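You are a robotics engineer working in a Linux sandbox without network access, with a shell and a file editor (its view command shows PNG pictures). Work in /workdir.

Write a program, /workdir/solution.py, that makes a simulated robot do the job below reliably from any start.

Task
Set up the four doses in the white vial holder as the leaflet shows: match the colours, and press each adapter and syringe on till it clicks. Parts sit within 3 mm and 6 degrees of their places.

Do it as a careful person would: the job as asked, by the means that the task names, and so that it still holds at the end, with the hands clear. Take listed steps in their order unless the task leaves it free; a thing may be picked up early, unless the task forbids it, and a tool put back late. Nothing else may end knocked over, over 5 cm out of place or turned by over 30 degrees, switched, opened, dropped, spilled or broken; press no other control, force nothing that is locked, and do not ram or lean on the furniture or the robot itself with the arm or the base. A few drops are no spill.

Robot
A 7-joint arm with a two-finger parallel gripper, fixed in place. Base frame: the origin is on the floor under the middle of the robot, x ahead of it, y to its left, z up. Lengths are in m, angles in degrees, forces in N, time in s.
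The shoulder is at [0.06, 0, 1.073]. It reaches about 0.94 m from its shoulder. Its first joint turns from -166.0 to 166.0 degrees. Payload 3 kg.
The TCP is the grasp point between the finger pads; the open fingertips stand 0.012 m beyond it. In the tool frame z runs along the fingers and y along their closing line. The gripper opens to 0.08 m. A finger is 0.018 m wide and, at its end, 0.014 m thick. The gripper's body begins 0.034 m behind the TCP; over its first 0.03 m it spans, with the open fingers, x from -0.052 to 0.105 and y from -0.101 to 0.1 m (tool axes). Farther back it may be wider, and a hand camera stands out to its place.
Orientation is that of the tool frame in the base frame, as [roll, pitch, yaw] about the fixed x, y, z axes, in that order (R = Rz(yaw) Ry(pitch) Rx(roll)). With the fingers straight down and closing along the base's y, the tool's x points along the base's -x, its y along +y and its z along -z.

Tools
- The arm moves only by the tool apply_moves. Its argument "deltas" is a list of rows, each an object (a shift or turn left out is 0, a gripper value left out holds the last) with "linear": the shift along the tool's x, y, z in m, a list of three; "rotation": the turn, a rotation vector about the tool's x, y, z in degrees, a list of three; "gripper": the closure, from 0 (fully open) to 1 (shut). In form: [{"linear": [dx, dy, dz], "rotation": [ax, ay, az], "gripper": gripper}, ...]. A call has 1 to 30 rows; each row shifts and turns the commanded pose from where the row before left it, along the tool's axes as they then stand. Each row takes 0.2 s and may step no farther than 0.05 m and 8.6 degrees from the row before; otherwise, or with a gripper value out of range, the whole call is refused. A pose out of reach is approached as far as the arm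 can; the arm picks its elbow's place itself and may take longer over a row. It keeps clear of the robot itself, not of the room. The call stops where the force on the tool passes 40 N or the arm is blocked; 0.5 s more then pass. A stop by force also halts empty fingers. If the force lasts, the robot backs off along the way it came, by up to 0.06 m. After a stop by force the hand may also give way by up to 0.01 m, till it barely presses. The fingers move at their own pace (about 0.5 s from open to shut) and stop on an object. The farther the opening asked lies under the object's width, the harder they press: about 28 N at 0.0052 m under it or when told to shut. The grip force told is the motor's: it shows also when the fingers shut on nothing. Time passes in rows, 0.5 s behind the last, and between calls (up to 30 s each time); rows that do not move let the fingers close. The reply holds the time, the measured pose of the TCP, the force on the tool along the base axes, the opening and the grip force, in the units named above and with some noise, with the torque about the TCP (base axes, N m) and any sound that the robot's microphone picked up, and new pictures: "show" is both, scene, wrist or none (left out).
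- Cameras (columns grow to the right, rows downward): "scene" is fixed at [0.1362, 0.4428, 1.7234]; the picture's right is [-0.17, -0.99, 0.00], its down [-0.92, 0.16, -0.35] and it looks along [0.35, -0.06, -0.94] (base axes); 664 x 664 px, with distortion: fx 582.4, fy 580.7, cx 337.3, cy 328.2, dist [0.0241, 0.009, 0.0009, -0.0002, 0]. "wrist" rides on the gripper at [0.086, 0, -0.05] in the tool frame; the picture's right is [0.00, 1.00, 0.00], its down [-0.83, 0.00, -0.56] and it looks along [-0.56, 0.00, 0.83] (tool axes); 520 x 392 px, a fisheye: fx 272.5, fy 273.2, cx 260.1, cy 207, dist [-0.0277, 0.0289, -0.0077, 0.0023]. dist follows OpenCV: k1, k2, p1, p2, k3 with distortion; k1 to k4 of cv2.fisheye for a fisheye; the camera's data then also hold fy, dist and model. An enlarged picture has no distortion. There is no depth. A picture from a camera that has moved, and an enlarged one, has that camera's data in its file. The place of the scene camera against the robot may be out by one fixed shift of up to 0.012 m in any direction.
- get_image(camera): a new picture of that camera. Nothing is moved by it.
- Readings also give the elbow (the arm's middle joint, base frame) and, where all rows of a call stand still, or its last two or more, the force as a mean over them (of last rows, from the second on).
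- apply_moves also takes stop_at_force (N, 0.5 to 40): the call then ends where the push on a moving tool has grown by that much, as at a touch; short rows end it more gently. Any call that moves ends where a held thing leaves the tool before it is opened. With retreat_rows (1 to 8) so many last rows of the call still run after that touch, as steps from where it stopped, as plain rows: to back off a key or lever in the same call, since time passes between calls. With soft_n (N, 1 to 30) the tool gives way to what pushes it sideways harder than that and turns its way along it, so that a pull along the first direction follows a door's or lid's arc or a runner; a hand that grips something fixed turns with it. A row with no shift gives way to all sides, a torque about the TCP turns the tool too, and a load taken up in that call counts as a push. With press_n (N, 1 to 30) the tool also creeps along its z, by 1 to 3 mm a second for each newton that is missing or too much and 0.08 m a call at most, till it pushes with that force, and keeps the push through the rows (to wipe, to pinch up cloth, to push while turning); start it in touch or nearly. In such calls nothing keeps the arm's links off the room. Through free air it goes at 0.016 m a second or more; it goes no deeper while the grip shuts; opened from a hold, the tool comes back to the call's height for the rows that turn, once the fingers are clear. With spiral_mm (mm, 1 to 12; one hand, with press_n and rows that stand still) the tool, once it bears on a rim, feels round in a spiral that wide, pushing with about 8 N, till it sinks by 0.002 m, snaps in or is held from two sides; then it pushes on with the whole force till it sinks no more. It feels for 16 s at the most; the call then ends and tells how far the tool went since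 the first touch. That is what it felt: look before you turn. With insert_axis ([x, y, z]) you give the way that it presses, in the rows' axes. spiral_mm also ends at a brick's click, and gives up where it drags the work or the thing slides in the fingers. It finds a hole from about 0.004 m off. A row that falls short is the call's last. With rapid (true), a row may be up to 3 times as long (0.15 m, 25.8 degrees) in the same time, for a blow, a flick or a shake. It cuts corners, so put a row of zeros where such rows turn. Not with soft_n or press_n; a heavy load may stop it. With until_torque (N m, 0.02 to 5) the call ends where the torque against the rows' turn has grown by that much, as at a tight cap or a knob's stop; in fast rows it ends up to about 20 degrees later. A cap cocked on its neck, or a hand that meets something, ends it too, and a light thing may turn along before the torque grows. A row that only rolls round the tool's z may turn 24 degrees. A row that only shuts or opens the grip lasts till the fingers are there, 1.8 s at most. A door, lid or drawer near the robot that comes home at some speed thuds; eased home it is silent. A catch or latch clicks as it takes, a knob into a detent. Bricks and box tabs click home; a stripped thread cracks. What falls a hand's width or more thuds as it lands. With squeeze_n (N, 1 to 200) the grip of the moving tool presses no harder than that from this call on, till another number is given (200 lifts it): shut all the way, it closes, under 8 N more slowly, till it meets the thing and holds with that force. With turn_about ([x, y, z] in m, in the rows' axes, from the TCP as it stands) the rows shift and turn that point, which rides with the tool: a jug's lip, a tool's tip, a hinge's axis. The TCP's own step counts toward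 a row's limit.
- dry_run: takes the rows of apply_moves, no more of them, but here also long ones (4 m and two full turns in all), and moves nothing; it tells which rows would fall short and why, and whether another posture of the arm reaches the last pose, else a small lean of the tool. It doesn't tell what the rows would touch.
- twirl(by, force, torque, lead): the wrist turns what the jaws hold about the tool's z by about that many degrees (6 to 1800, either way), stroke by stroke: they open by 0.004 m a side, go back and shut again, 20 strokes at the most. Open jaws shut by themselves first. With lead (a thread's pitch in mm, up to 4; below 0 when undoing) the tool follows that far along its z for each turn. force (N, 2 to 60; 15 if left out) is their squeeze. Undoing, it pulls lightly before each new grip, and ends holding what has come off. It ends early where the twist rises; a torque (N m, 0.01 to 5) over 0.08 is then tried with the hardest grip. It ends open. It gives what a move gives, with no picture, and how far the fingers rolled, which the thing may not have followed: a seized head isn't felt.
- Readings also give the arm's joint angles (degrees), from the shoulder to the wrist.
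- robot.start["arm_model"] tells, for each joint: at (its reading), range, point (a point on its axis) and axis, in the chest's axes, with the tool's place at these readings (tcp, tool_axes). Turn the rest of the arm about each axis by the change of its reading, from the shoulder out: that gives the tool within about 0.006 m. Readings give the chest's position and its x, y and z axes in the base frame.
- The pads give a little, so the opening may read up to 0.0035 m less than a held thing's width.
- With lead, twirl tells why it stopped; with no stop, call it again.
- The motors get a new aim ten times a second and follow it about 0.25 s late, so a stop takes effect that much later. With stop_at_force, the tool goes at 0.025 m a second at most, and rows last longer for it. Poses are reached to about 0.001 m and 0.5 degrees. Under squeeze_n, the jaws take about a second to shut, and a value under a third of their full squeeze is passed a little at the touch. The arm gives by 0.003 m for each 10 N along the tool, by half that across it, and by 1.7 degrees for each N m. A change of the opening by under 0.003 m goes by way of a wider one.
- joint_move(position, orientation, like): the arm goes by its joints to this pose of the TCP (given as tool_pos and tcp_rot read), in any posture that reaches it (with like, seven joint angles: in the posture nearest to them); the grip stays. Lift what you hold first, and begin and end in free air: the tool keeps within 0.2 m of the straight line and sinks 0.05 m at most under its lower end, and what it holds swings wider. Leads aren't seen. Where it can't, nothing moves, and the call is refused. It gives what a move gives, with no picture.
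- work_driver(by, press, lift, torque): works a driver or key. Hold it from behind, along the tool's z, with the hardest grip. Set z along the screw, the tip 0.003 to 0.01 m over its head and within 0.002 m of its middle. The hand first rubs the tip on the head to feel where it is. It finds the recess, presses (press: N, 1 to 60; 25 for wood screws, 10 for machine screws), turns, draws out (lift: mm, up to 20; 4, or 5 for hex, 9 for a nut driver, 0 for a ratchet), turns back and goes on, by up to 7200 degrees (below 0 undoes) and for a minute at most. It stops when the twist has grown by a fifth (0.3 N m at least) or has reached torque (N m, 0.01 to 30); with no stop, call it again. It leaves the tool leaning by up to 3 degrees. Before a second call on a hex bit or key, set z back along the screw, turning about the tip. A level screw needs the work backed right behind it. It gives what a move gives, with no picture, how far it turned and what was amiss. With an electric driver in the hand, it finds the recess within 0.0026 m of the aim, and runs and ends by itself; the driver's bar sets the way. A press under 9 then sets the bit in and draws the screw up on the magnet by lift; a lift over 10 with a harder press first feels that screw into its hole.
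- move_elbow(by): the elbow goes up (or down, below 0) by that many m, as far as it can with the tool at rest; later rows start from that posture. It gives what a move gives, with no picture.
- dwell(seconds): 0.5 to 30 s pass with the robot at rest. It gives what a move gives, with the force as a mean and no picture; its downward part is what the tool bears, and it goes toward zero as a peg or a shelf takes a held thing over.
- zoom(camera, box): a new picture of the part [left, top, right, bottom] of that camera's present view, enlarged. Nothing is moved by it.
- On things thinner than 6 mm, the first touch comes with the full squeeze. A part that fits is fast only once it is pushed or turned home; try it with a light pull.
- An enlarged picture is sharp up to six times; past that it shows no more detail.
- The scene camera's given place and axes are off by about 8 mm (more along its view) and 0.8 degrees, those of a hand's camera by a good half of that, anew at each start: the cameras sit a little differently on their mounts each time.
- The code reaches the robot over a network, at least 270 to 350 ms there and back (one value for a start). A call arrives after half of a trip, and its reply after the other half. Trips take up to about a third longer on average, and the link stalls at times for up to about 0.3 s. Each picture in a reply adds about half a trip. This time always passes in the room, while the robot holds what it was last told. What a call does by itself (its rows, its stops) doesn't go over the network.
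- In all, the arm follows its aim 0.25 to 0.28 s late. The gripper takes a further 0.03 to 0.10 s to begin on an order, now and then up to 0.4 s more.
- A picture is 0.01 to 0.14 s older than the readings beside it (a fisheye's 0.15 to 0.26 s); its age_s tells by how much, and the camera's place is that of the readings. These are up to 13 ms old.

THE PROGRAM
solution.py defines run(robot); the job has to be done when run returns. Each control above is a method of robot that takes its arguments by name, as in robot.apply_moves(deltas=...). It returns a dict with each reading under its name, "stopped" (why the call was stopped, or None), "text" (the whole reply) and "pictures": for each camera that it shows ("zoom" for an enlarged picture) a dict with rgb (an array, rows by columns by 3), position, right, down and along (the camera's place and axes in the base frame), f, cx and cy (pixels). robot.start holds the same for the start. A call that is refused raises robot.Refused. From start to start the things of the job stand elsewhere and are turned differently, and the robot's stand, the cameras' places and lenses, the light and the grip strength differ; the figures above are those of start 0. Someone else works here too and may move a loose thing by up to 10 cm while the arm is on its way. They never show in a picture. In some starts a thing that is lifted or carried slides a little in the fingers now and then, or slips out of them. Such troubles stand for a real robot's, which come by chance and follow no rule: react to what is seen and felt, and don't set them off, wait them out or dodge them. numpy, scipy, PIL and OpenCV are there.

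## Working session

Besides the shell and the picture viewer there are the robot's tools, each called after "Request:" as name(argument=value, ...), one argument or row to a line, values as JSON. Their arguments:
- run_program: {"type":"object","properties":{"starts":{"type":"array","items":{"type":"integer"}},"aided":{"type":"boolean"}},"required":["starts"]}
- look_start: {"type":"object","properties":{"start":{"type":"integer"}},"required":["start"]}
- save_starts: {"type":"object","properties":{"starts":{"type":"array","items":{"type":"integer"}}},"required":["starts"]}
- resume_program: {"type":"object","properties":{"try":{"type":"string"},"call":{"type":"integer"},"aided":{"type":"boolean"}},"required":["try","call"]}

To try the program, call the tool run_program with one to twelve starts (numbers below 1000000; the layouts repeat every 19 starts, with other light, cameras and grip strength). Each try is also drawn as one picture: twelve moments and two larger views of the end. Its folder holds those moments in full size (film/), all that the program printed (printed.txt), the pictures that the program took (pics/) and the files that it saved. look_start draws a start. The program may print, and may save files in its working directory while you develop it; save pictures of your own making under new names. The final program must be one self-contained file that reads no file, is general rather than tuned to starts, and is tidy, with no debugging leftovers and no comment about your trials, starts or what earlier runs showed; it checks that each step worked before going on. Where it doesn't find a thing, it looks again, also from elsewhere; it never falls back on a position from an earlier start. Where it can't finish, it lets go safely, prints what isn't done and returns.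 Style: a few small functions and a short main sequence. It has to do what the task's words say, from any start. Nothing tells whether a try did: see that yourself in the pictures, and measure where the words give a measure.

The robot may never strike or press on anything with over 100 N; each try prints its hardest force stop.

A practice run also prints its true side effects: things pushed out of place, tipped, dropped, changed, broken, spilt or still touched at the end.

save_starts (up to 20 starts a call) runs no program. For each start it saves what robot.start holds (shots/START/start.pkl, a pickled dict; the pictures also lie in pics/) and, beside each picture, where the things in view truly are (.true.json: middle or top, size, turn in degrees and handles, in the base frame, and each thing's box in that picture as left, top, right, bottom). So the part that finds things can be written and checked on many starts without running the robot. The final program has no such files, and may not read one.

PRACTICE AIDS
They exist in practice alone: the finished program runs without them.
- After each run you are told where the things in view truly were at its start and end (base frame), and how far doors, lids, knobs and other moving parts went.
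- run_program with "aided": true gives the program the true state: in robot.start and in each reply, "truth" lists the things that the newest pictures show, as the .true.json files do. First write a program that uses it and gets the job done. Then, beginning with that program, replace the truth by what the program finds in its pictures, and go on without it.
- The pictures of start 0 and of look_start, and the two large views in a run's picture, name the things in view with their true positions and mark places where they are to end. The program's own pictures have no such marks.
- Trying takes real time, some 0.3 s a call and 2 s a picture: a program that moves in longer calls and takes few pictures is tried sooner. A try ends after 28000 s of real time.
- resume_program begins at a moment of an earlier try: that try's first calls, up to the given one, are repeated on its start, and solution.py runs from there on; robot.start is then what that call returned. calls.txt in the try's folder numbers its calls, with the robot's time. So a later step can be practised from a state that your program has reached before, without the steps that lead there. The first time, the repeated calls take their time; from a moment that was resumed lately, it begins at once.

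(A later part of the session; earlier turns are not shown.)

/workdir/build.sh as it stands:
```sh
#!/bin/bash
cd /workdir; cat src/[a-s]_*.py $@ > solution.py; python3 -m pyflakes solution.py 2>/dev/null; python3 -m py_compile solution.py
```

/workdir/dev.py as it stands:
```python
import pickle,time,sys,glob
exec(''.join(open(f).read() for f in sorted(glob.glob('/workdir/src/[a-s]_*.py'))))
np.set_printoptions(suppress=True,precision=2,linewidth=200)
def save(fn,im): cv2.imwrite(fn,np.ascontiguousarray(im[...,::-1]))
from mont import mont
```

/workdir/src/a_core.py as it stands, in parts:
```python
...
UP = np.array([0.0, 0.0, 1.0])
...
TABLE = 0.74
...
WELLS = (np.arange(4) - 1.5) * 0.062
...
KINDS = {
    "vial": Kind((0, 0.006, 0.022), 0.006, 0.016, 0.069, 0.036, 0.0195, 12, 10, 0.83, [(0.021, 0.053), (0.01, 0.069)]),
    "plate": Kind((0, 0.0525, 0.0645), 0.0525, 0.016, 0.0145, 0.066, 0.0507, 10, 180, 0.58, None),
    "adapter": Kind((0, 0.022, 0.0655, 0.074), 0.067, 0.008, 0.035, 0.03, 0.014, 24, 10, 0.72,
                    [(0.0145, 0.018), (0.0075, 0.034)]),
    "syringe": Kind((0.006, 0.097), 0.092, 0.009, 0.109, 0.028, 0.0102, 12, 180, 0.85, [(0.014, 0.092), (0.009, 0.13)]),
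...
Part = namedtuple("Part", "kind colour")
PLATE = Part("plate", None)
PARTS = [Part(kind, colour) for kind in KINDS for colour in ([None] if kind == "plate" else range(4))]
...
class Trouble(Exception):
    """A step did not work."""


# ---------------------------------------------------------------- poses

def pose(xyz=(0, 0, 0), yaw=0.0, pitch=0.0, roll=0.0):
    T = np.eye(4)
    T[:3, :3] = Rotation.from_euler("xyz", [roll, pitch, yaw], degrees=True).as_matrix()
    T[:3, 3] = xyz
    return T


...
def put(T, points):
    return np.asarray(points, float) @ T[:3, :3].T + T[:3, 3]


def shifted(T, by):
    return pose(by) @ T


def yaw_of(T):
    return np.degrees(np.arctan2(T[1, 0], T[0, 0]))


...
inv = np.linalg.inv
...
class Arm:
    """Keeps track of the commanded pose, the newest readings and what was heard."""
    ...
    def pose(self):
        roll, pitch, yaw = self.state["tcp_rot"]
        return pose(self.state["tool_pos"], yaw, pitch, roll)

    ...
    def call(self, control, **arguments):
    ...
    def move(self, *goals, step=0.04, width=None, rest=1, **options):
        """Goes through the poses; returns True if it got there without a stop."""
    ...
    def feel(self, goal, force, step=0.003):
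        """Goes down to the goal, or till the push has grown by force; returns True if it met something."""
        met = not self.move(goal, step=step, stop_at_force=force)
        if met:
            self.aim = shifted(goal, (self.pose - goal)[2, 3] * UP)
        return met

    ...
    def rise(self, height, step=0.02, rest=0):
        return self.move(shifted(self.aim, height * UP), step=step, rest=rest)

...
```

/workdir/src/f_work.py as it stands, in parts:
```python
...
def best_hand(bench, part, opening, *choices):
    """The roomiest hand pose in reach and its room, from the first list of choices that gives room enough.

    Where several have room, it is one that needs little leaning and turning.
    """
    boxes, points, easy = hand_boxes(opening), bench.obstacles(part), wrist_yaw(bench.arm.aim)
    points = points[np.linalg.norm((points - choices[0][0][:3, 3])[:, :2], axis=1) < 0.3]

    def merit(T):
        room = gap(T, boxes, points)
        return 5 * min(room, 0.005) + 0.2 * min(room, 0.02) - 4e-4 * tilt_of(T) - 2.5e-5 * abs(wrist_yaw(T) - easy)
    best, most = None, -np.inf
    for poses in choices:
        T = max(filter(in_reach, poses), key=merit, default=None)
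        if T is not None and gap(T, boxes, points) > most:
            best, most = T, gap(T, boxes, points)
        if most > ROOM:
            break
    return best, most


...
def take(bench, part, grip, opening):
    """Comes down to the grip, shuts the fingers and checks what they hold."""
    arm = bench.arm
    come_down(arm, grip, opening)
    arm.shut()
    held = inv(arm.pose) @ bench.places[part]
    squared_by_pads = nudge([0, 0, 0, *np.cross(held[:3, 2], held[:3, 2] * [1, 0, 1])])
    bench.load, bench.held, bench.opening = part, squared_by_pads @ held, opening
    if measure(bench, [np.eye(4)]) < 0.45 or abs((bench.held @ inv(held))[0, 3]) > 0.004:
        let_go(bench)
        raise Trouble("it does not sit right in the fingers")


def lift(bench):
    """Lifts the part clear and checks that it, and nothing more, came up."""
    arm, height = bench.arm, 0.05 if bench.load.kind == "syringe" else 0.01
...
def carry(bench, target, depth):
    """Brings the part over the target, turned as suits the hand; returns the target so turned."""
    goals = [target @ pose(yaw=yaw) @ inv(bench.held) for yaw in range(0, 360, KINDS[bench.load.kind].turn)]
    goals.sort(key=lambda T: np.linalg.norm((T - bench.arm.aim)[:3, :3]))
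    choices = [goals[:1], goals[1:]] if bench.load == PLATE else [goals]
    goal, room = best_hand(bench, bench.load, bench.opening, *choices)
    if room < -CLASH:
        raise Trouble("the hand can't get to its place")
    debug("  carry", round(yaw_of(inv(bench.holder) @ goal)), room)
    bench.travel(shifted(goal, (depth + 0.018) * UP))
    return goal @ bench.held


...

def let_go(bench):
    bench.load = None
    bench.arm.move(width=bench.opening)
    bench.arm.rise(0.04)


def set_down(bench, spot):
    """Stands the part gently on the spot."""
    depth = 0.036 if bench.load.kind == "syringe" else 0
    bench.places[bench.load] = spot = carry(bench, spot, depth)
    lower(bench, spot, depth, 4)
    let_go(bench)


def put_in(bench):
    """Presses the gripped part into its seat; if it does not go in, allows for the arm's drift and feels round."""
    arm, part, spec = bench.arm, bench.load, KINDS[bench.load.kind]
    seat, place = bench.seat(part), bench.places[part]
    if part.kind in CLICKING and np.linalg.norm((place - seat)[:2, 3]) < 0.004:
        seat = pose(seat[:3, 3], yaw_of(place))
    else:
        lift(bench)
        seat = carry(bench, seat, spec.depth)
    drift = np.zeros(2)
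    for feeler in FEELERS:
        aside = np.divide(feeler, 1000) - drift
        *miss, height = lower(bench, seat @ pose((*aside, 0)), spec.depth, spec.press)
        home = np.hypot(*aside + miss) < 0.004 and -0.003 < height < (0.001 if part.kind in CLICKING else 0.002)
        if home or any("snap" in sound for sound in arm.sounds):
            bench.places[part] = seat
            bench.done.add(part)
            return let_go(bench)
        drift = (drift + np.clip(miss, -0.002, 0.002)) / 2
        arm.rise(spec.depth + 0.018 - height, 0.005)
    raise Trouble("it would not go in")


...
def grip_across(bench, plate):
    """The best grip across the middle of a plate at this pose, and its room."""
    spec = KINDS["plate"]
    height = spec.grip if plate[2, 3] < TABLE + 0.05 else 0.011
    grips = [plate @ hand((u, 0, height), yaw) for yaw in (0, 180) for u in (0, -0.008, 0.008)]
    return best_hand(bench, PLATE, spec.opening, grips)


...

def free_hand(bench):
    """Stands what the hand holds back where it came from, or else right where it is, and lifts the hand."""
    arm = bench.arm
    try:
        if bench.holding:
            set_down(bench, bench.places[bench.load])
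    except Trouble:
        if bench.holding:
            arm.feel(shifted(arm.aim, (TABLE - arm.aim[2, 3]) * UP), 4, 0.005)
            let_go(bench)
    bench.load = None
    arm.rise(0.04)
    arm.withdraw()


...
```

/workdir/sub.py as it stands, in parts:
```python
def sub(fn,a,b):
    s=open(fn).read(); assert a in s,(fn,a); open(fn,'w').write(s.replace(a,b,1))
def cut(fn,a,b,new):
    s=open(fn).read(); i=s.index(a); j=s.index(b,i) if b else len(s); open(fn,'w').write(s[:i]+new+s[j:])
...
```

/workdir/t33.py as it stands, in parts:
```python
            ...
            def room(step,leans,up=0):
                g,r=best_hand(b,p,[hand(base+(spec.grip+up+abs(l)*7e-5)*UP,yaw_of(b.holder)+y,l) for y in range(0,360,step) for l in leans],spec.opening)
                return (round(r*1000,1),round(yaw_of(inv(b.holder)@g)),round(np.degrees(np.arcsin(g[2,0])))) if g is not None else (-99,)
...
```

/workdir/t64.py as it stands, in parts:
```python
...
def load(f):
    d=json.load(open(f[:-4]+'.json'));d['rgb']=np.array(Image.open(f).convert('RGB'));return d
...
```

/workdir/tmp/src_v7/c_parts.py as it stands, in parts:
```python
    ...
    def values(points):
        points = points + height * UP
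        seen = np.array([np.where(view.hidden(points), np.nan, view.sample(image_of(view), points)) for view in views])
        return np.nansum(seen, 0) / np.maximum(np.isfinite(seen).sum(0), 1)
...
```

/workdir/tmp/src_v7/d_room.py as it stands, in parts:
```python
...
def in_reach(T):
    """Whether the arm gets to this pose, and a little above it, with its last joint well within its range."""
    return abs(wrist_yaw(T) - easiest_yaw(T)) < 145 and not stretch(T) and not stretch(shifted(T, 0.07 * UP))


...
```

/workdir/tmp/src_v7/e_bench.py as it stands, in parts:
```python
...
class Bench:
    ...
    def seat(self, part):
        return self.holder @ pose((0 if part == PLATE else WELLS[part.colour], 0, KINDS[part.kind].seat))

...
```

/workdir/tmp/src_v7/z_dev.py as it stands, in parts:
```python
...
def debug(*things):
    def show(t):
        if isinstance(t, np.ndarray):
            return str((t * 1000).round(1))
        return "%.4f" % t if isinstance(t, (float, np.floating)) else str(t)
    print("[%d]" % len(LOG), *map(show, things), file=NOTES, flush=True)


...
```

```bash
cd /workdir; for s in 1008 1013 1018; do echo == $s; grep -E "holder|plate|across|along|parking|carry (9|-9|18|-18|0|-0|17|-17)" runs/039_start$s/notes.txt | awk -F'[][]' '$2<175' | cut -c1-140; done; cat rep.py | head -60
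```

```text
== 1008
[25] holder [352.  576.8 740. ] -45.0507 0.0001 [  4.1   2.7   1.6  -8.1   5.2 -11.5] 1.0171
[25]   stock plate None [1.09, 0.11, 0.15]
[111] plate 0.9565 [441.1 653.9 740. ] -40.5232 [-0.1 -0.6  0. ]
[111]   across -0.0030
[111]   along 0.0090 -85 5 [-0.   1.  17.5]
[113]   hoverplate 0.9407 [-0.4  0.1  0. ] 0.0483
[122]   parking [  0.  137.6   0. ] 0.0120
[122]   carry 90 0.0251
[134] plate 0.9565 [448.6 671.3 740. ] 134.8501 [-0.7 -2.6  0. ]
[134]   across 0.0117
[136]   hoverplate 0.9739 [0.1 0.2 0. ] 0.0532
[145]   carry 0 0.0173
[158]   seated plate None 0.6700 0.0005
== 1013
[24] holder [386.2 472.5 740. ] -44.8875 0.0001 [-5.6  6.5  3.3 -3.4 -0.8 -8.3] 0.9952
[24]   stock plate None [1.08, 0.12, 0.12]
[110] plate 0.9674 [525.3 537.3 740. ] -42.4766 [ 0.7 -0.6  0. ]
[110]   across 0.0037
[112]   hoverplate 0.9750 [0.3 0.3 0. ] 0.0881
[121]   carry 0 0.0141
[135]   seated plate None 0.7300 0.0012
[146]   carry -90 0.0146
[166]   carry -90 0.0151
== 1018
[24] holder [387.3 471.1 740. ] -44.8735 0.0001 [  1.7  -1.5 -10.5  -1.6   0.4   1.6] 0.9660
[24]   stock plate None [1.01, 0.14, 0.13]
[110] plate 0.9239 [462.7 533.9 740. ] -43.0630 [ 0.6 -1.   0. ]
[110]   across -0.0124
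[110]   along 0.0277 92 0 [-0.   0.  17.5]
[112]   hoverplate 0.9530 [0.1 0.3 0. ] 0.1355
[121]   parking [ -0.  137.7  -0. ] 0.0120
[121]   carry 90 0.0245
[132] plate 0.9130 [485.6 566.7 740. ] -44.8632 [ 1.2 -2.   0. ]
[132]   across 0.0139
[134]   hoverplate 0.9598 [-0.7  0.   0. ] 0.0798
[143]   carry 0 0.0148
[157]   seated plate None 0.7000 0.0008
"""report on runs: final truth against seats, disturbances, notable notes"""
from dev import *
import re,os
COL=['blue','red','green','yellow']
def name(p): return 'neck plate' if p==PLATE else {'vial':'%s band vial','adapter':'%s vial adapter','syringe':'%s band syringe'}[p.kind]%COL[p.colour]
Z={'vial':0.781,'plate':0.799,'adapter':0.824,'syringe':0.897}
for run in sys.argv[1:]:
    L=pickle.load(open(run+'/log.pkl','rb'));notes=open(run+'/notes.txt').read()
    m=re.search(r'holder \[(.*?)\] (\S+)',notes)
    H=pose(np.array(m[1].split(),float)/1000,float(m[2])) if m else np.eye(4)
    last={};ev=[]
    for i,l in enumerate(L,1):
        r=l['reply']
        if 'tool_pos' in r: tcp=np.array(r['tool_pos']);w=r['grip_width']
        for t in r.get('truth',[]):
            n=t['name'];c=np.array(t['centre'])
            if n in last and np.linalg.norm(c-last[n][0])>0.004:
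                far=np.linalg.norm(c[:2]-tcp[:2])>0.04
                if far: ev.append('   [%d] %s moved %s tilt %s (last seen %d)'%(i,n,((c-last[n][0])*1000).round(),t.get('tilt'),last[n][2]))
            last[n]=(c,t,i)
    bad=[];worst=[0,0]
    if last:
      for p in PARTS:
        c,t,_=last.get(name(p),(np.zeros(3),{},0))
        s=put(H,(0 if p==PLATE else WELLS[p.colour],0,0));s[2]=Z[p.kind]
        e=np.linalg.norm(c-s)*1000;worst=[max(worst[0],round(e,1)),max(worst[1],t.get('tilt',0))]
        if e>2.5 or t.get('tilt',0)>4: bad.append('%s %.0fmm %sdeg'%(name(p),e,t.get('tilt')))
    tm=[l['reply']['time'] for l in L if 'time' in l['reply']][-1]
    print(os.path.basename(run),'OK' if last and not bad else 'unaided' if not last else 'BAD %s'%bad[:3],'worst',worst,'calls',len(L),'t',tm)
    for e in ev[:6]: print(e)
    shown=0
    for ln in notes.splitlines():
        k=re.search(r'held (\S+) (\S+) \[(.*?)\] tilt (\S+)',ln)
        big=k and (abs(np.array(k[3].split(),float)).max()>3.5 or abs(float(k[4]))>5.5 or float(k[2])<0.55)
        if re.search('TROUBLE|STOP|HEARD|NOTE',ln) or big:
            shown+=1
            if shown<=14: print('  ',ln[:170])
    extra=notes.count('pressed')-13
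    if extra>0: print('   extra presses',extra)
```

```bash
cd /workdir; cat t64.py; python - <<'E'
import pickle,glob
s=pickle.load(open(sorted(glob.glob('/workdir/shots/*/start.pkl'))[0],'rb'))
print([j['range'] for j in s['arm_model']['joints']] if 'joints' in s['arm_model'] else s['arm_model'])
E
cat t56.py; python t56.py runs/039_*
```

```text
from dev import *
import json,os
from PIL import Image
run=sys.argv[1]
def load(f):
    d=json.load(open(f[:-4]+'.json'));d['rgb']=np.array(Image.open(f).convert('RGB'));return d
fs=sorted(glob.glob(run+'/pics/*.png'))
W=[f for f in fs if 'wrist' in f][1:13]
lens=Lens()
score,H=best_of(spot_holder(View(load(f),Lens()),*WORK_AREA,0.005,range(0,360,3)) for f in fs[:2])
views=[View(load(f),lens,0.08) for f in W]
H,rest=calibrate(views[7:],H)
learn_colours(views[7:],H)
print(H[:3,3]*1000,yaw_of(H),rest,lens.error*1000)
seat=H@pose((0,0,0.0525))
held=None
for n in map(int,sys.argv[2:]):
    v=View(load(run+'/pics/%03d_zoom.png'%n),lens,0.0505)
    t=inv(H)@v.tool
    if held is None:
        best=[]
        for x in (0,0.008,-0.008):
            best.append(fit_part([v],PLATE,v.tool@inv(hand((x,0,0.011),0)),IN_HAND['plate'],v.tool))
        s,T=best_of(best)
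    else: s,T=fit_part([v],PLATE,v.tool@held,IN_HAND['plate'],v.tool)
    held=inv(v.tool)@T
    E=inv(seat)@T
    print(n,'share %.2f'%s,'plate',E[:3,3]*1000,'rpy',Rotation.from_matrix(E[:3,:3]).as_euler('xyz',degrees=True),'pins',put(E,[(-0.131,0,0),(0.131,0,0)]).ravel()*1000,'held',held[:3,3]*1000,'%.2f'%yaw_of(held))
{'at': [78.06, -27.46, 0.19, 148.28, 0.1, 59.19, 78.18], 'range': [[-164.0, 164.0], [-99.0, 99.0], [-164.0, 164.0], [6.0, 174.0], [-164.0, 164.0], [-33.0, 179.0], [-209.0, 119.0]], 'point': [[0.06, 0.0, 0.0], [0.06, 0.0, 0.0], [0.0298, -0.1426, 0.2804], [0.0447, -0.0709, 0.3184], [0.1208, 0.2933, 0.1926], [0.1208, 0.2933, 0.1926], [0.1388, 0.3794, 0.0856]], 'axis': [[0.0, 0.0, 1.0], [-0.9784, 0.2069, 0.0], [-0.0954, -0.4512, 0.8873], [-0.979, 0.204, -0.0015], [0.176, 0.8406, -0.5122], [-0.9788, 0.2049, 0.0], [0.0, 0.0, -1.0]], 'slides': [False, False, False, False, False, False, False], 'tcp': [0.1389, 0.3794, -0.0144], 'tool_axes': [[-1.0, 0.0, 0.0], [0.0, 1.0, 0.0], [0.0, 0.0, -1.0]]}
import pickle,sys,numpy as np
np.set_printoptions(suppress=True,precision=0,linewidth=200)
def swivel(r):
    S=np.array([0.06,0,1.073]);from scipy.spatial.transform import Rotation as R
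    z=R.from_euler('xyz',r['tcp_rot'],degrees=True).as_matrix()[:,2]
    W=np.array(r['tool_pos'])-0.21*z-S;W/=np.linalg.norm(W)
    e=np.array(r['elbow'])-S;e-=W*(e@W);u=np.array([0,0,1.])-W*W[2]
    return np.degrees(np.arctan2(np.cross(u,e)@W,u@e))
for run in sys.argv[1:]:
    L=pickle.load(open(run+'/log.pkl','rb'))
    R=[(i,l['reply']) for i,l in enumerate(L,1) if 'joint angles' in l['reply']]
    J=np.array([r['joint angles'] for i,r in R]);s=np.array([swivel(r) for i,r in R])
    print(run[5:],'j1',J[:,0].min(),J[:,0].max(),'j3',J[:,2].min(),J[:,2].max(),'j7',J[:,6].min(),J[:,6].max(),'ez',min(r['elbow'][2] for i,r in R),'sw',s[::25])
039_start1003 j1 4.0 69.8 j3 -28.5 50.8 j7 -165.3 103.7 ez 1.2794 sw [ 6.  5.  7. -1.  2.  5. 10. -1.  1.  3.]
039_start1008 j1 40.8 82.3 j3 -15.6 21.1 j7 -153.8 90.3 ez 1.1059 sw [ 4. 12. 14. -4. 13.  5.  4. -9. -4. -3.]
039_start1012 j1 18.4 71.1 j3 -26.6 50.5 j7 -122.7 88.7 ez 1.2399 sw [ 2.  9. 13. -1.  4.  7.  5. -1.  3.  3.]
039_start1013 j1 36.0 77.3 j3 -20.8 25.0 j7 -103.8 88.5 ez 1.1332 sw [ -0.  11.   8. -20.   1.   2.  -4.  -2.   1.]
039_start1014 j1 10.8 66.8 j3 -24.9 52.2 j7 -109.3 87.2 ez 1.2164 sw [ 1. 12. 20. -1.  9.  5.  1.  1.  0. 11.]
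039_start1015 j1 -35.2 28.2 j3 -32.4 46.4 j7 -109.5 88.7 ez 1.2847 sw [-13.   1.   2. -18.   0.   4.   2.  -2.  -2.  20.]
039_start1016 j1 18.7 66.2 j3 -24.8 40.1 j7 -161.9 86.2 ez 1.2199 sw [-1. 10.  5.  0. 13.  8.  6. -0.  0. -1.]
039_start1017 j1 25.6 81.8 j3 -24.8 40.1 j7 -184.3 87.5 ez 1.1487 sw [ -0.  12.   8.  -7.   3.   8.   8. -11.  -4.  -3.]
039_start1018 j1 32.3 85.3 j3 -32.4 27.4 j7 -162.6 89.2 ez 1.1053 sw [-0. 11.  7. 14.  5. -3. -9. -3.  0. -1.]
039_start1019 j1 29.4 77.6 j3 -17.5 29.4 j7 -145.7 95.3 ez 1.0853 sw [-2.  6. -4. 25. -6.  5.  0.  3. -0.  2.]
039_start1022 j1 4.1 84.1 j3 -28.4 51.0 j7 -165.4 88.9 ez 1.2772 sw [ -0.   6.   9.  -0.  -2.   5.  12. -18.  -1.   3.]
039_start1041 j1 6.0 74.6 j3 -38.5 48.8 j7 -165.1 103.1 ez 1.2796 sw [ 8.  5.  8. 16.  2.  5. 11. -1.  2. -1. -0.  0.  1.  1. -3.  1.  1. -4.  0.  0. -7.  1. -1.  2.  2. -3.]
```

```bash
cd /workdir; cat > t70.py <<'E'
from dev import *
import re,os
COL=['blue','red','green','yellow']
def name(p): return 'neck plate' if p==PLATE else {'vial':'%s band vial','adapter':'%s vial adapter','syringe':'%s band syringe'}[p.kind]%COL[p.colour]
Z={'vial':0.781,'plate':0.799,'adapter':0.824,'syringe':0.897}
E={k:[] for k in KINDS};rel=[];yaws=[];flips=[]
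for run in sys.argv[1:]:
    L=pickle.load(open(run+'/log.pkl','rb'));notes=open(run+'/notes.txt').read()
    m=re.search(r'holder \[(.*?)\] (\S+)',notes)
    H=pose(np.array(m[1].split(),float)/1000,float(m[2]))
    last={};first={}
    for l in L:
        for t in l['reply'].get('truth',[]): last[t['name']]=t; first.setdefault(t['name'],t)
    if not last: continue
    e={}
    for p in PARTS:
        t=last[name(p)];c=put(inv(H),t['centre']);s=np.array([0 if p==PLATE else WELLS[p.colour],0,Z[p.kind]-TABLE])
        e[p]=(c-s)*1000
    if max(np.linalg.norm(v) for v in e.values())>6: continue
    for p in PARTS:
        E[p.kind].append(e[p])
        if p.kind=='syringe':
            rel.append(e[p]-e[Part('vial',p.colour)]); yaws.append((last[name(p)]['yaw']-yaw_of(H)+90)%180-90)
    d=lambda n:abs((last[n]['yaw']-first[n]['yaw']+180)%360-180)>90
    flips.append((os.path.basename(run)[9:],int(run.split('start')[1])%19,d('neck plate'),[d(name(p)) for p in PARTS if p.kind=='syringe'].count(True)))
np.set_printoptions(precision=2,suppress=True)
for k,v in list(E.items())+[('syr-vial',rel)]:
    v=np.array(v);n=np.linalg.norm(v,axis=1);print(k,len(v),'mean',v.mean(0),'sd',v.std(0),'norm 90/99/max',np.percentile(n,[90,99,100]))
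print('syringe yaw',np.mean(yaws),np.std(yaws),np.abs(yaws).max())
print(sorted((f[1],f[2],f[3]) for f in flips))
E
python t70.py runs/035_* runs/036_* runs/039_*; grep -n "def spot_parts" -A32 src/b_sight.py src/c_parts.py
```

```text
vial 140 mean [-0.49 -0.11  0.  ] sd [0.53 0.54 0.  ] norm 90/99/max [1.32 1.62 1.81]
plate 35 mean [-0.06  0.17  0.  ] sd [0.5  0.49 0.  ] norm 90/99/max [0.94 1.25 1.26]
adapter 140 mean [-0.42 -0.05  0.  ] sd [0.55 0.55 0.  ] norm 90/99/max [1.32 1.74 1.9 ]
syringe 140 mean [0.09 0.38 0.  ] sd [0.52 0.6  0.  ] norm 90/99/max [1.38 1.98 2.26]
syr-vial 140 mean [0.58 0.5  0.  ] sd [0.49 0.53 0.  ] norm 90/99/max [1.41 2.   2.24]
syringe yaw 0.03669714285714341 0.5338805048139591 3.065399999999997
[(0, False, 0), (1, True, 0), (3, False, 0), (4, False, 0), (4, False, 0), (5, False, 0), (5, False, 0), (6, False, 0), (6, True, 0), (7, False, 0), (7, False, 0), (8, False, 0), (8, False, 0), (8, False, 0), (9, False, 0), (9, False, 0), (10, False, 0), (10, False, 0), (11, False, 0), (11, False, 0), (11, False, 0), (11, True, 0), (12, False, 0), (12, False, 0), (12, False, 0), (13, False, 0), (13, False, 0), (14, False, 0), (15, False, 0), (15, False, 0), (15, False, 0), (16, False, 0), (17, False, 0), (17, False, 0), (18, False, 0)]
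src/c_parts.py:37:def spot_parts(views, kind, frame, reach, pitch=0.002):
src/c_parts.py-38-    """For each colour, the best score and pose of a part that stands on the frame's plane."""
src/c_parts.py-39-    if kind == "plate":
src/c_parts.py-40-        score, plate = spot_plate(views, frame, reach, pitch, range(-90, 90, 2))
src/c_parts.py-41-        return {None: (score / 0.55, plate)}
src/c_parts.py-42-    points = grid(frame, reach + 0.03, pitch)
src/c_parts.py-43-    signs = np.array([evidence(view, kind, points, pitch) for view in views])
src/c_parts.py-44-    signs = np.maximum(np.nansum(signs, 0), 0) / (np.isfinite(signs).sum(0) + 0.7)
src/c_parts.py-45-    near = np.abs(put(inv(frame), points)).max(-1) <= reach
src/c_parts.py-46-    scores = np.sqrt(signs[0] * signs[1:]) * near
src/c_parts.py-47-    return [(score.max(), pose(points.reshape(-1, 3)[score.argmax()], yaw_of(frame))) for score in scores]
src/c_parts.py-48-
src/c_parts.py-49-
src/c_parts.py-50-def merged(views, image_of, height):
src/c_parts.py-51-    """A function that gives the mean, over the pictures, of a map at points raised by height."""
src/c_parts.py-52-    def values(points):
src/c_parts.py-53-        points = points + height * UP
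src/c_parts.py-54-        seen = np.array([np.where(view.hidden(points), np.nan, view.sample(image_of(view), points)) for view in views])
src/c_parts.py-55-        return np.nansum(seen, 0) / np.maximum(np.isfinite(seen).sum(0), 1)
src/c_parts.py-56-    return values
src/c_parts.py-57-
src/c_parts.py-58-
src/c_parts.py-59-def spot_plate(views, frame, reach, pitch, yaws):
src/c_parts.py-60-    def weights(u, v):
src/c_parts.py-61-        hole = np.min([np.hypot(u - well, v) for well in WELLS], 0) - 0.0125
src/c_parts.py-62-        rim = np.maximum(np.abs(u) - 0.141, np.abs(v) - 0.0255)
src/c_parts.py-63-        plain = (hole > 0.004) & (rim < -0.004)
src/c_parts.py-64-        return (contrast(np.abs(hole) < 0.8 * pitch, plain) + contrast(np.abs(rim) < 0.8 * pitch, plain)) / 2
src/c_parts.py-65-    return best_pose([(merged(views, lambda view: view.sharp, PLATE_TOP), weights)], frame, reach, pitch, yaws)
src/c_parts.py-66-
src/c_parts.py-67-
src/c_parts.py-68-def spot_fallen(views, colour, holder):
src/c_parts.py-69-    """The best score and pose of a vial that lies on the table, found by its band and the white label under it."""
```

```bash
cd /workdir; cat sub.py; cat > src/y_hook.py <<'E'


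def run(robot):
    arm = Arm(robot)
    arm.call("dwell", seconds=0.5)
    base = arm.aim = arm.pose
    for first in (200, 20, 12, 7, 200):
        for k in range(3):
            arm.move(base @ pose((0, 0.0015 * (-1) ** k, 0)), rest=0)
            t = arm.state["time"]
            arm.move(width=0, squeeze_n=first)
            a = arm.state
            arm.move(width=0, squeeze_n=200)
            b = arm.state
            print(first, round(a["time"] - t, 2), a["grasp_force"], a["grip_width"], a["force"], "|", round(b["time"] - a["time"], 2), b["grasp_force"], b["grip_width"])
            arm.move(width=0.036)
E
./build.sh src/y_hook.py
```

```text
def sub(fn,a,b):
    s=open(fn).read(); assert a in s,(fn,a); open(fn,'w').write(s.replace(a,b,1))
def cut(fn,a,b,new):
    s=open(fn).read(); i=s.index(a); j=s.index(b,i) if b else len(s); open(fn,'w').write(s[:i]+new+s[j:])
A,B,C,D,E,F=['src/%s.py'%n for n in ('a_core','b_sight','c_parts','d_room','e_bench','f_work')]
```

Request:
resume_program(
  try="039_start1003",
  call=72,
)

```text
start 1003: the program ran to its end; ended at 229 s after 61 calls; force stops 0; side effects: none; picture: runs/042_start1003/film.png
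truly, at the start (base frame, m): neck plate middle [0.427, 0.424, 0.746], turned -41.0 degrees; blue band vial middle [0.192, 0.454, 0.775], turned 95.0 degrees; red band vial middle [0.085, 0.419, 0.775], turned 150.0 degrees; green band vial middle [0.236, 0.536, 0.775], turned -131.0 degrees; yellow band vial middle [0.191, 0.289, 0.775], turned 28.0 degrees; blue vial adapter middle [0.307, 0.296, 0.757], turned -133.0 degrees; blue band syringe middle [0.523, 0.229, 0.811], turned -50.0 degrees; red vial adapter middle [0.32, 0.239, 0.757], turned 21.0 degrees; red band syringe middle [0.439, 0.157, 0.811], turned -50.0 degrees; green vial adapter middle [0.123, 0.484, 0.757], turned -36.0 degrees; green band syringe middle [0.482, 0.193, 0.811], turned -50.0 degrees; yellow vial adapter middle [0.213, 0.224, 0.757], turned -142.0 degrees; yellow band syringe middle [0.394, 0.121, 0.811], turned -50.0 degrees; red tape gun middle [0.062, 0.626, 0.769], turned 55.0 degrees
truly, at the end (base frame, m): neck plate middle [0.427, 0.424, 0.746], turned -41.0 degrees; blue band vial middle [0.285, 0.431, 0.781], turned 90.0 degrees; red band vial middle [0.085, 0.419, 0.775], turned 150.0 degrees; green band vial middle [0.234, 0.535, 0.775], turned -130.0 degrees; blue vial adapter middle [0.307, 0.296, 0.757], turned -133.0 degrees; blue band syringe middle [0.523, 0.229, 0.811], turned -50.0 degrees; red vial adapter middle [0.32, 0.239, 0.757], turned 21.0 degrees; red band syringe middle [0.439, 0.157, 0.811], turned -50.0 degrees; green vial adapter middle [0.123, 0.484, 0.757], turned -36.0 degrees; green band syringe middle [0.482, 0.193, 0.811], turned -50.0 degrees; yellow band syringe middle [0.394, 0.121, 0.811], turned -50.0 degrees; red tape gun middle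 [0.062, 0.626, 0.769], turned 55.0 degrees; dose leaflet middle [0.562, 0.573, 0.873], turned -34.0 degrees; brown ward carton right top flap middle [-0.06, 0.823, 0.744], turned to -0.0 degrees (shut 90.0, open 0.0); syringe stand middle [0.459, 0.175, 0.76], turned -50.0 degrees; brown ward carton right wall middle [-0.122, 0.761, 0.744], turned to 2.0 degrees (shut 90.0, open 0.0)
truly, parts that move: brown ward carton right top flap turns from 90 (shut) to 0 (open) degrees: -0 at the start, -0 to -0 on the way, -0 at the end; brown ward carton right wall turns from 90 (shut) to 0 (open) degrees: 2 at the start, 2 to 2 on the way, 2 at the end
200 1.2 22.7 0.0195 [-0.7, 0.0, 5.9] | 1.0 22.9 0.0192
200 1.2 23.1 0.0195 [-0.4, -0.5, 3.4] | 1.0 22.9 0.0195
200 1.2 22.8 0.0195 [-0.5, -1.3, 4.6] | 1.0 23.0 0.0195
20 1.6 18.1 0.0193 [0.5, -1.0, -0.3] | 1.0 18.6 0.0193
20 1.6 17.9 0.0195 [0.1, -0.4, 4.5] | 1.0 22.8 0.0194
20 1.6 18.4 0.0194 [-0.6, 0.7, 3.0] | 1.0 18.7 0.0194
12 1.8 10.6 0.0196 [-0.6, 0.1, 4.4] | 1.4 23.0 0.0197
12 1.8 11.1 0.0198 [0.7, -0.4, 3.0] | 1.5 22.5 0.0197
12 2.0 11.5 0.0196 [-0.6, -0.1, 3.1] | 1.0 22.9 0.0199
7 2.1 6.2 0.0198 [-0.3, -0.7, 2.8] | 1.5 22.7 0.0195
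7 2.2 6.6 0.0199 [-0.1, 0.5, 2.8] | 1.5 22.0 0.0197
7 2.2 6.9 0.0198 [0.2, -0.5, 2.5] | 1.5 22.8 0.0196
200 1.2 22.7 0.0197 [0.3, -0.5, 1.4] | 1.0 23.2 0.0197
200 1.2 23.1 0.0199 [-0.4, -0.3, 2.8] | 1.0 23.0 0.0199
200 1.2 22.9 0.0197 [0.1, -0.5, 3.6] | 1.0 22.9 0.0197
```

```bash
cd /workdir; mkdir -p tmp/src_v8; cp src/*.py tmp/src_v8/; cat > e23.py <<'E'
from sub import *
sub(A,'''    """A step did not work."""
''','''    """A step did not work."""


class Wreck(Trouble):
    """What was already built has come apart, so that trying again is of no use."""
''')
cut(F,'def let_go(bench):','def set_down','''def let_go(bench, wider=0.0):
    """Opens the fingers and rises; if the part comes along, sets it back and rises anew.

    At a syringe the fingers first sink a little, as its thumb rest may lie on the pads and would ride on them.
    """
    arm, low = bench.arm, shifted(bench.arm.aim, -0.0015 * UP * (bench.load.kind == "syringe"))
    bench.load = None
    for guard in (1.5, 1.5, 3, 20):
        arm.move(low, rest=0)
        arm.move(width=bench.opening + wider)
        if arm.move(shifted(low, 0.04 * UP), step=0.005, rest=0, stop_at_force=guard):
            return
        debug("NOTE came along", guard, arm.state["force"])


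''')
sub(F,'''            return let_go(bench)
        drift''','''            return let_go(bench, 0.02 if part.kind == "syringe" else 0)
        if height < -0.012:
            bench.done.clear()
            raise Wreck("what it goes on is no longer in the holder")
        drift''')
sub(F,'''            free_hand(bench)
    raise Trouble(f"{name''','''            free_hand(bench)
            if isinstance(trouble, Wreck):
                break
    raise Trouble(f"{name''')
sub(F,'''    goals.sort(key=lambda T: np.linalg.norm((T - bench.arm.aim)[:3, :3]))
''','')
sub(F,'''    """The best grip across the middle of a plate at this pose, and its room."""''','''    """The best grip across the middle of a plate at this pose, and its room; by choice one that need not turn it."""''')
sub(F,'''    return best_hand(bench, PLATE, spec.opening, grips)
''','''    direct = [grip for grip in grips if in_reach(bench.seat(PLATE) @ inv(plate) @ grip)]
    return best_hand(bench, PLATE, spec.opening, direct, grips)
''')
sub(F,'choices[0][0][:3, 3]','choices[-1][0][:3, 3]')
E
python e23.py; ./build.sh src/z_dev.py; sed -n '/^def best_hand/,/^def come_down/p' src/f_work.py
```

```text
def best_hand(bench, part, opening, *choices):
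    """The roomiest hand pose in reach and its room, from the first list of choices that gives room enough.

    Where several have room, it is one that needs little leaning and turning.
    """
    boxes, points, easy = hand_boxes(opening), bench.obstacles(part), wrist_yaw(bench.arm.aim)
    points = points[np.linalg.norm((points - choices[-1][0][:3, 3])[:, :2], axis=1) < 0.3]

    def merit(T):
        room = gap(T, boxes, points)
        return 5 * min(room, 0.005) + 0.2 * min(room, 0.02) - 4e-4 * tilt_of(T) - 2.5e-5 * abs(wrist_yaw(T) - easy)
    best, most = None, -np.inf
    for poses in choices:
        T = max(filter(in_reach, poses), key=merit, default=None)
        if T is not None and gap(T, boxes, points) > most:
            best, most = T, gap(T, boxes, points)
        if most > ROOM:
            break
    return best, most


def come_down(arm, grip, opening):
```

```bash
cd /workdir; cat > e24.py <<'E'
from sub import *
sub(F,'choices[-1][0][:3, 3]','sum(choices, [])[0][:3, 3]')
cut(F,'    arm, low = bench.arm, shifted(bench.arm.aim','def set_down','''    arm = bench.arm
    if bench.load.kind == "syringe":
        arm.rise(-0.0015)
    bench.load, low = None, arm.aim
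    arm.move(width=bench.opening + wider)
    for guard in (1.5, 1.5, 3, 20):
        if arm.move(shifted(low, 0.04 * UP), step=0.005, rest=0, stop_at_force=guard):
            return
        debug("NOTE came along", guard, arm.state["force"])
        arm.feel(low, 8)


''')
E
python e24.py; ./build.sh src/z_dev.py
```

```text
(no output)
```

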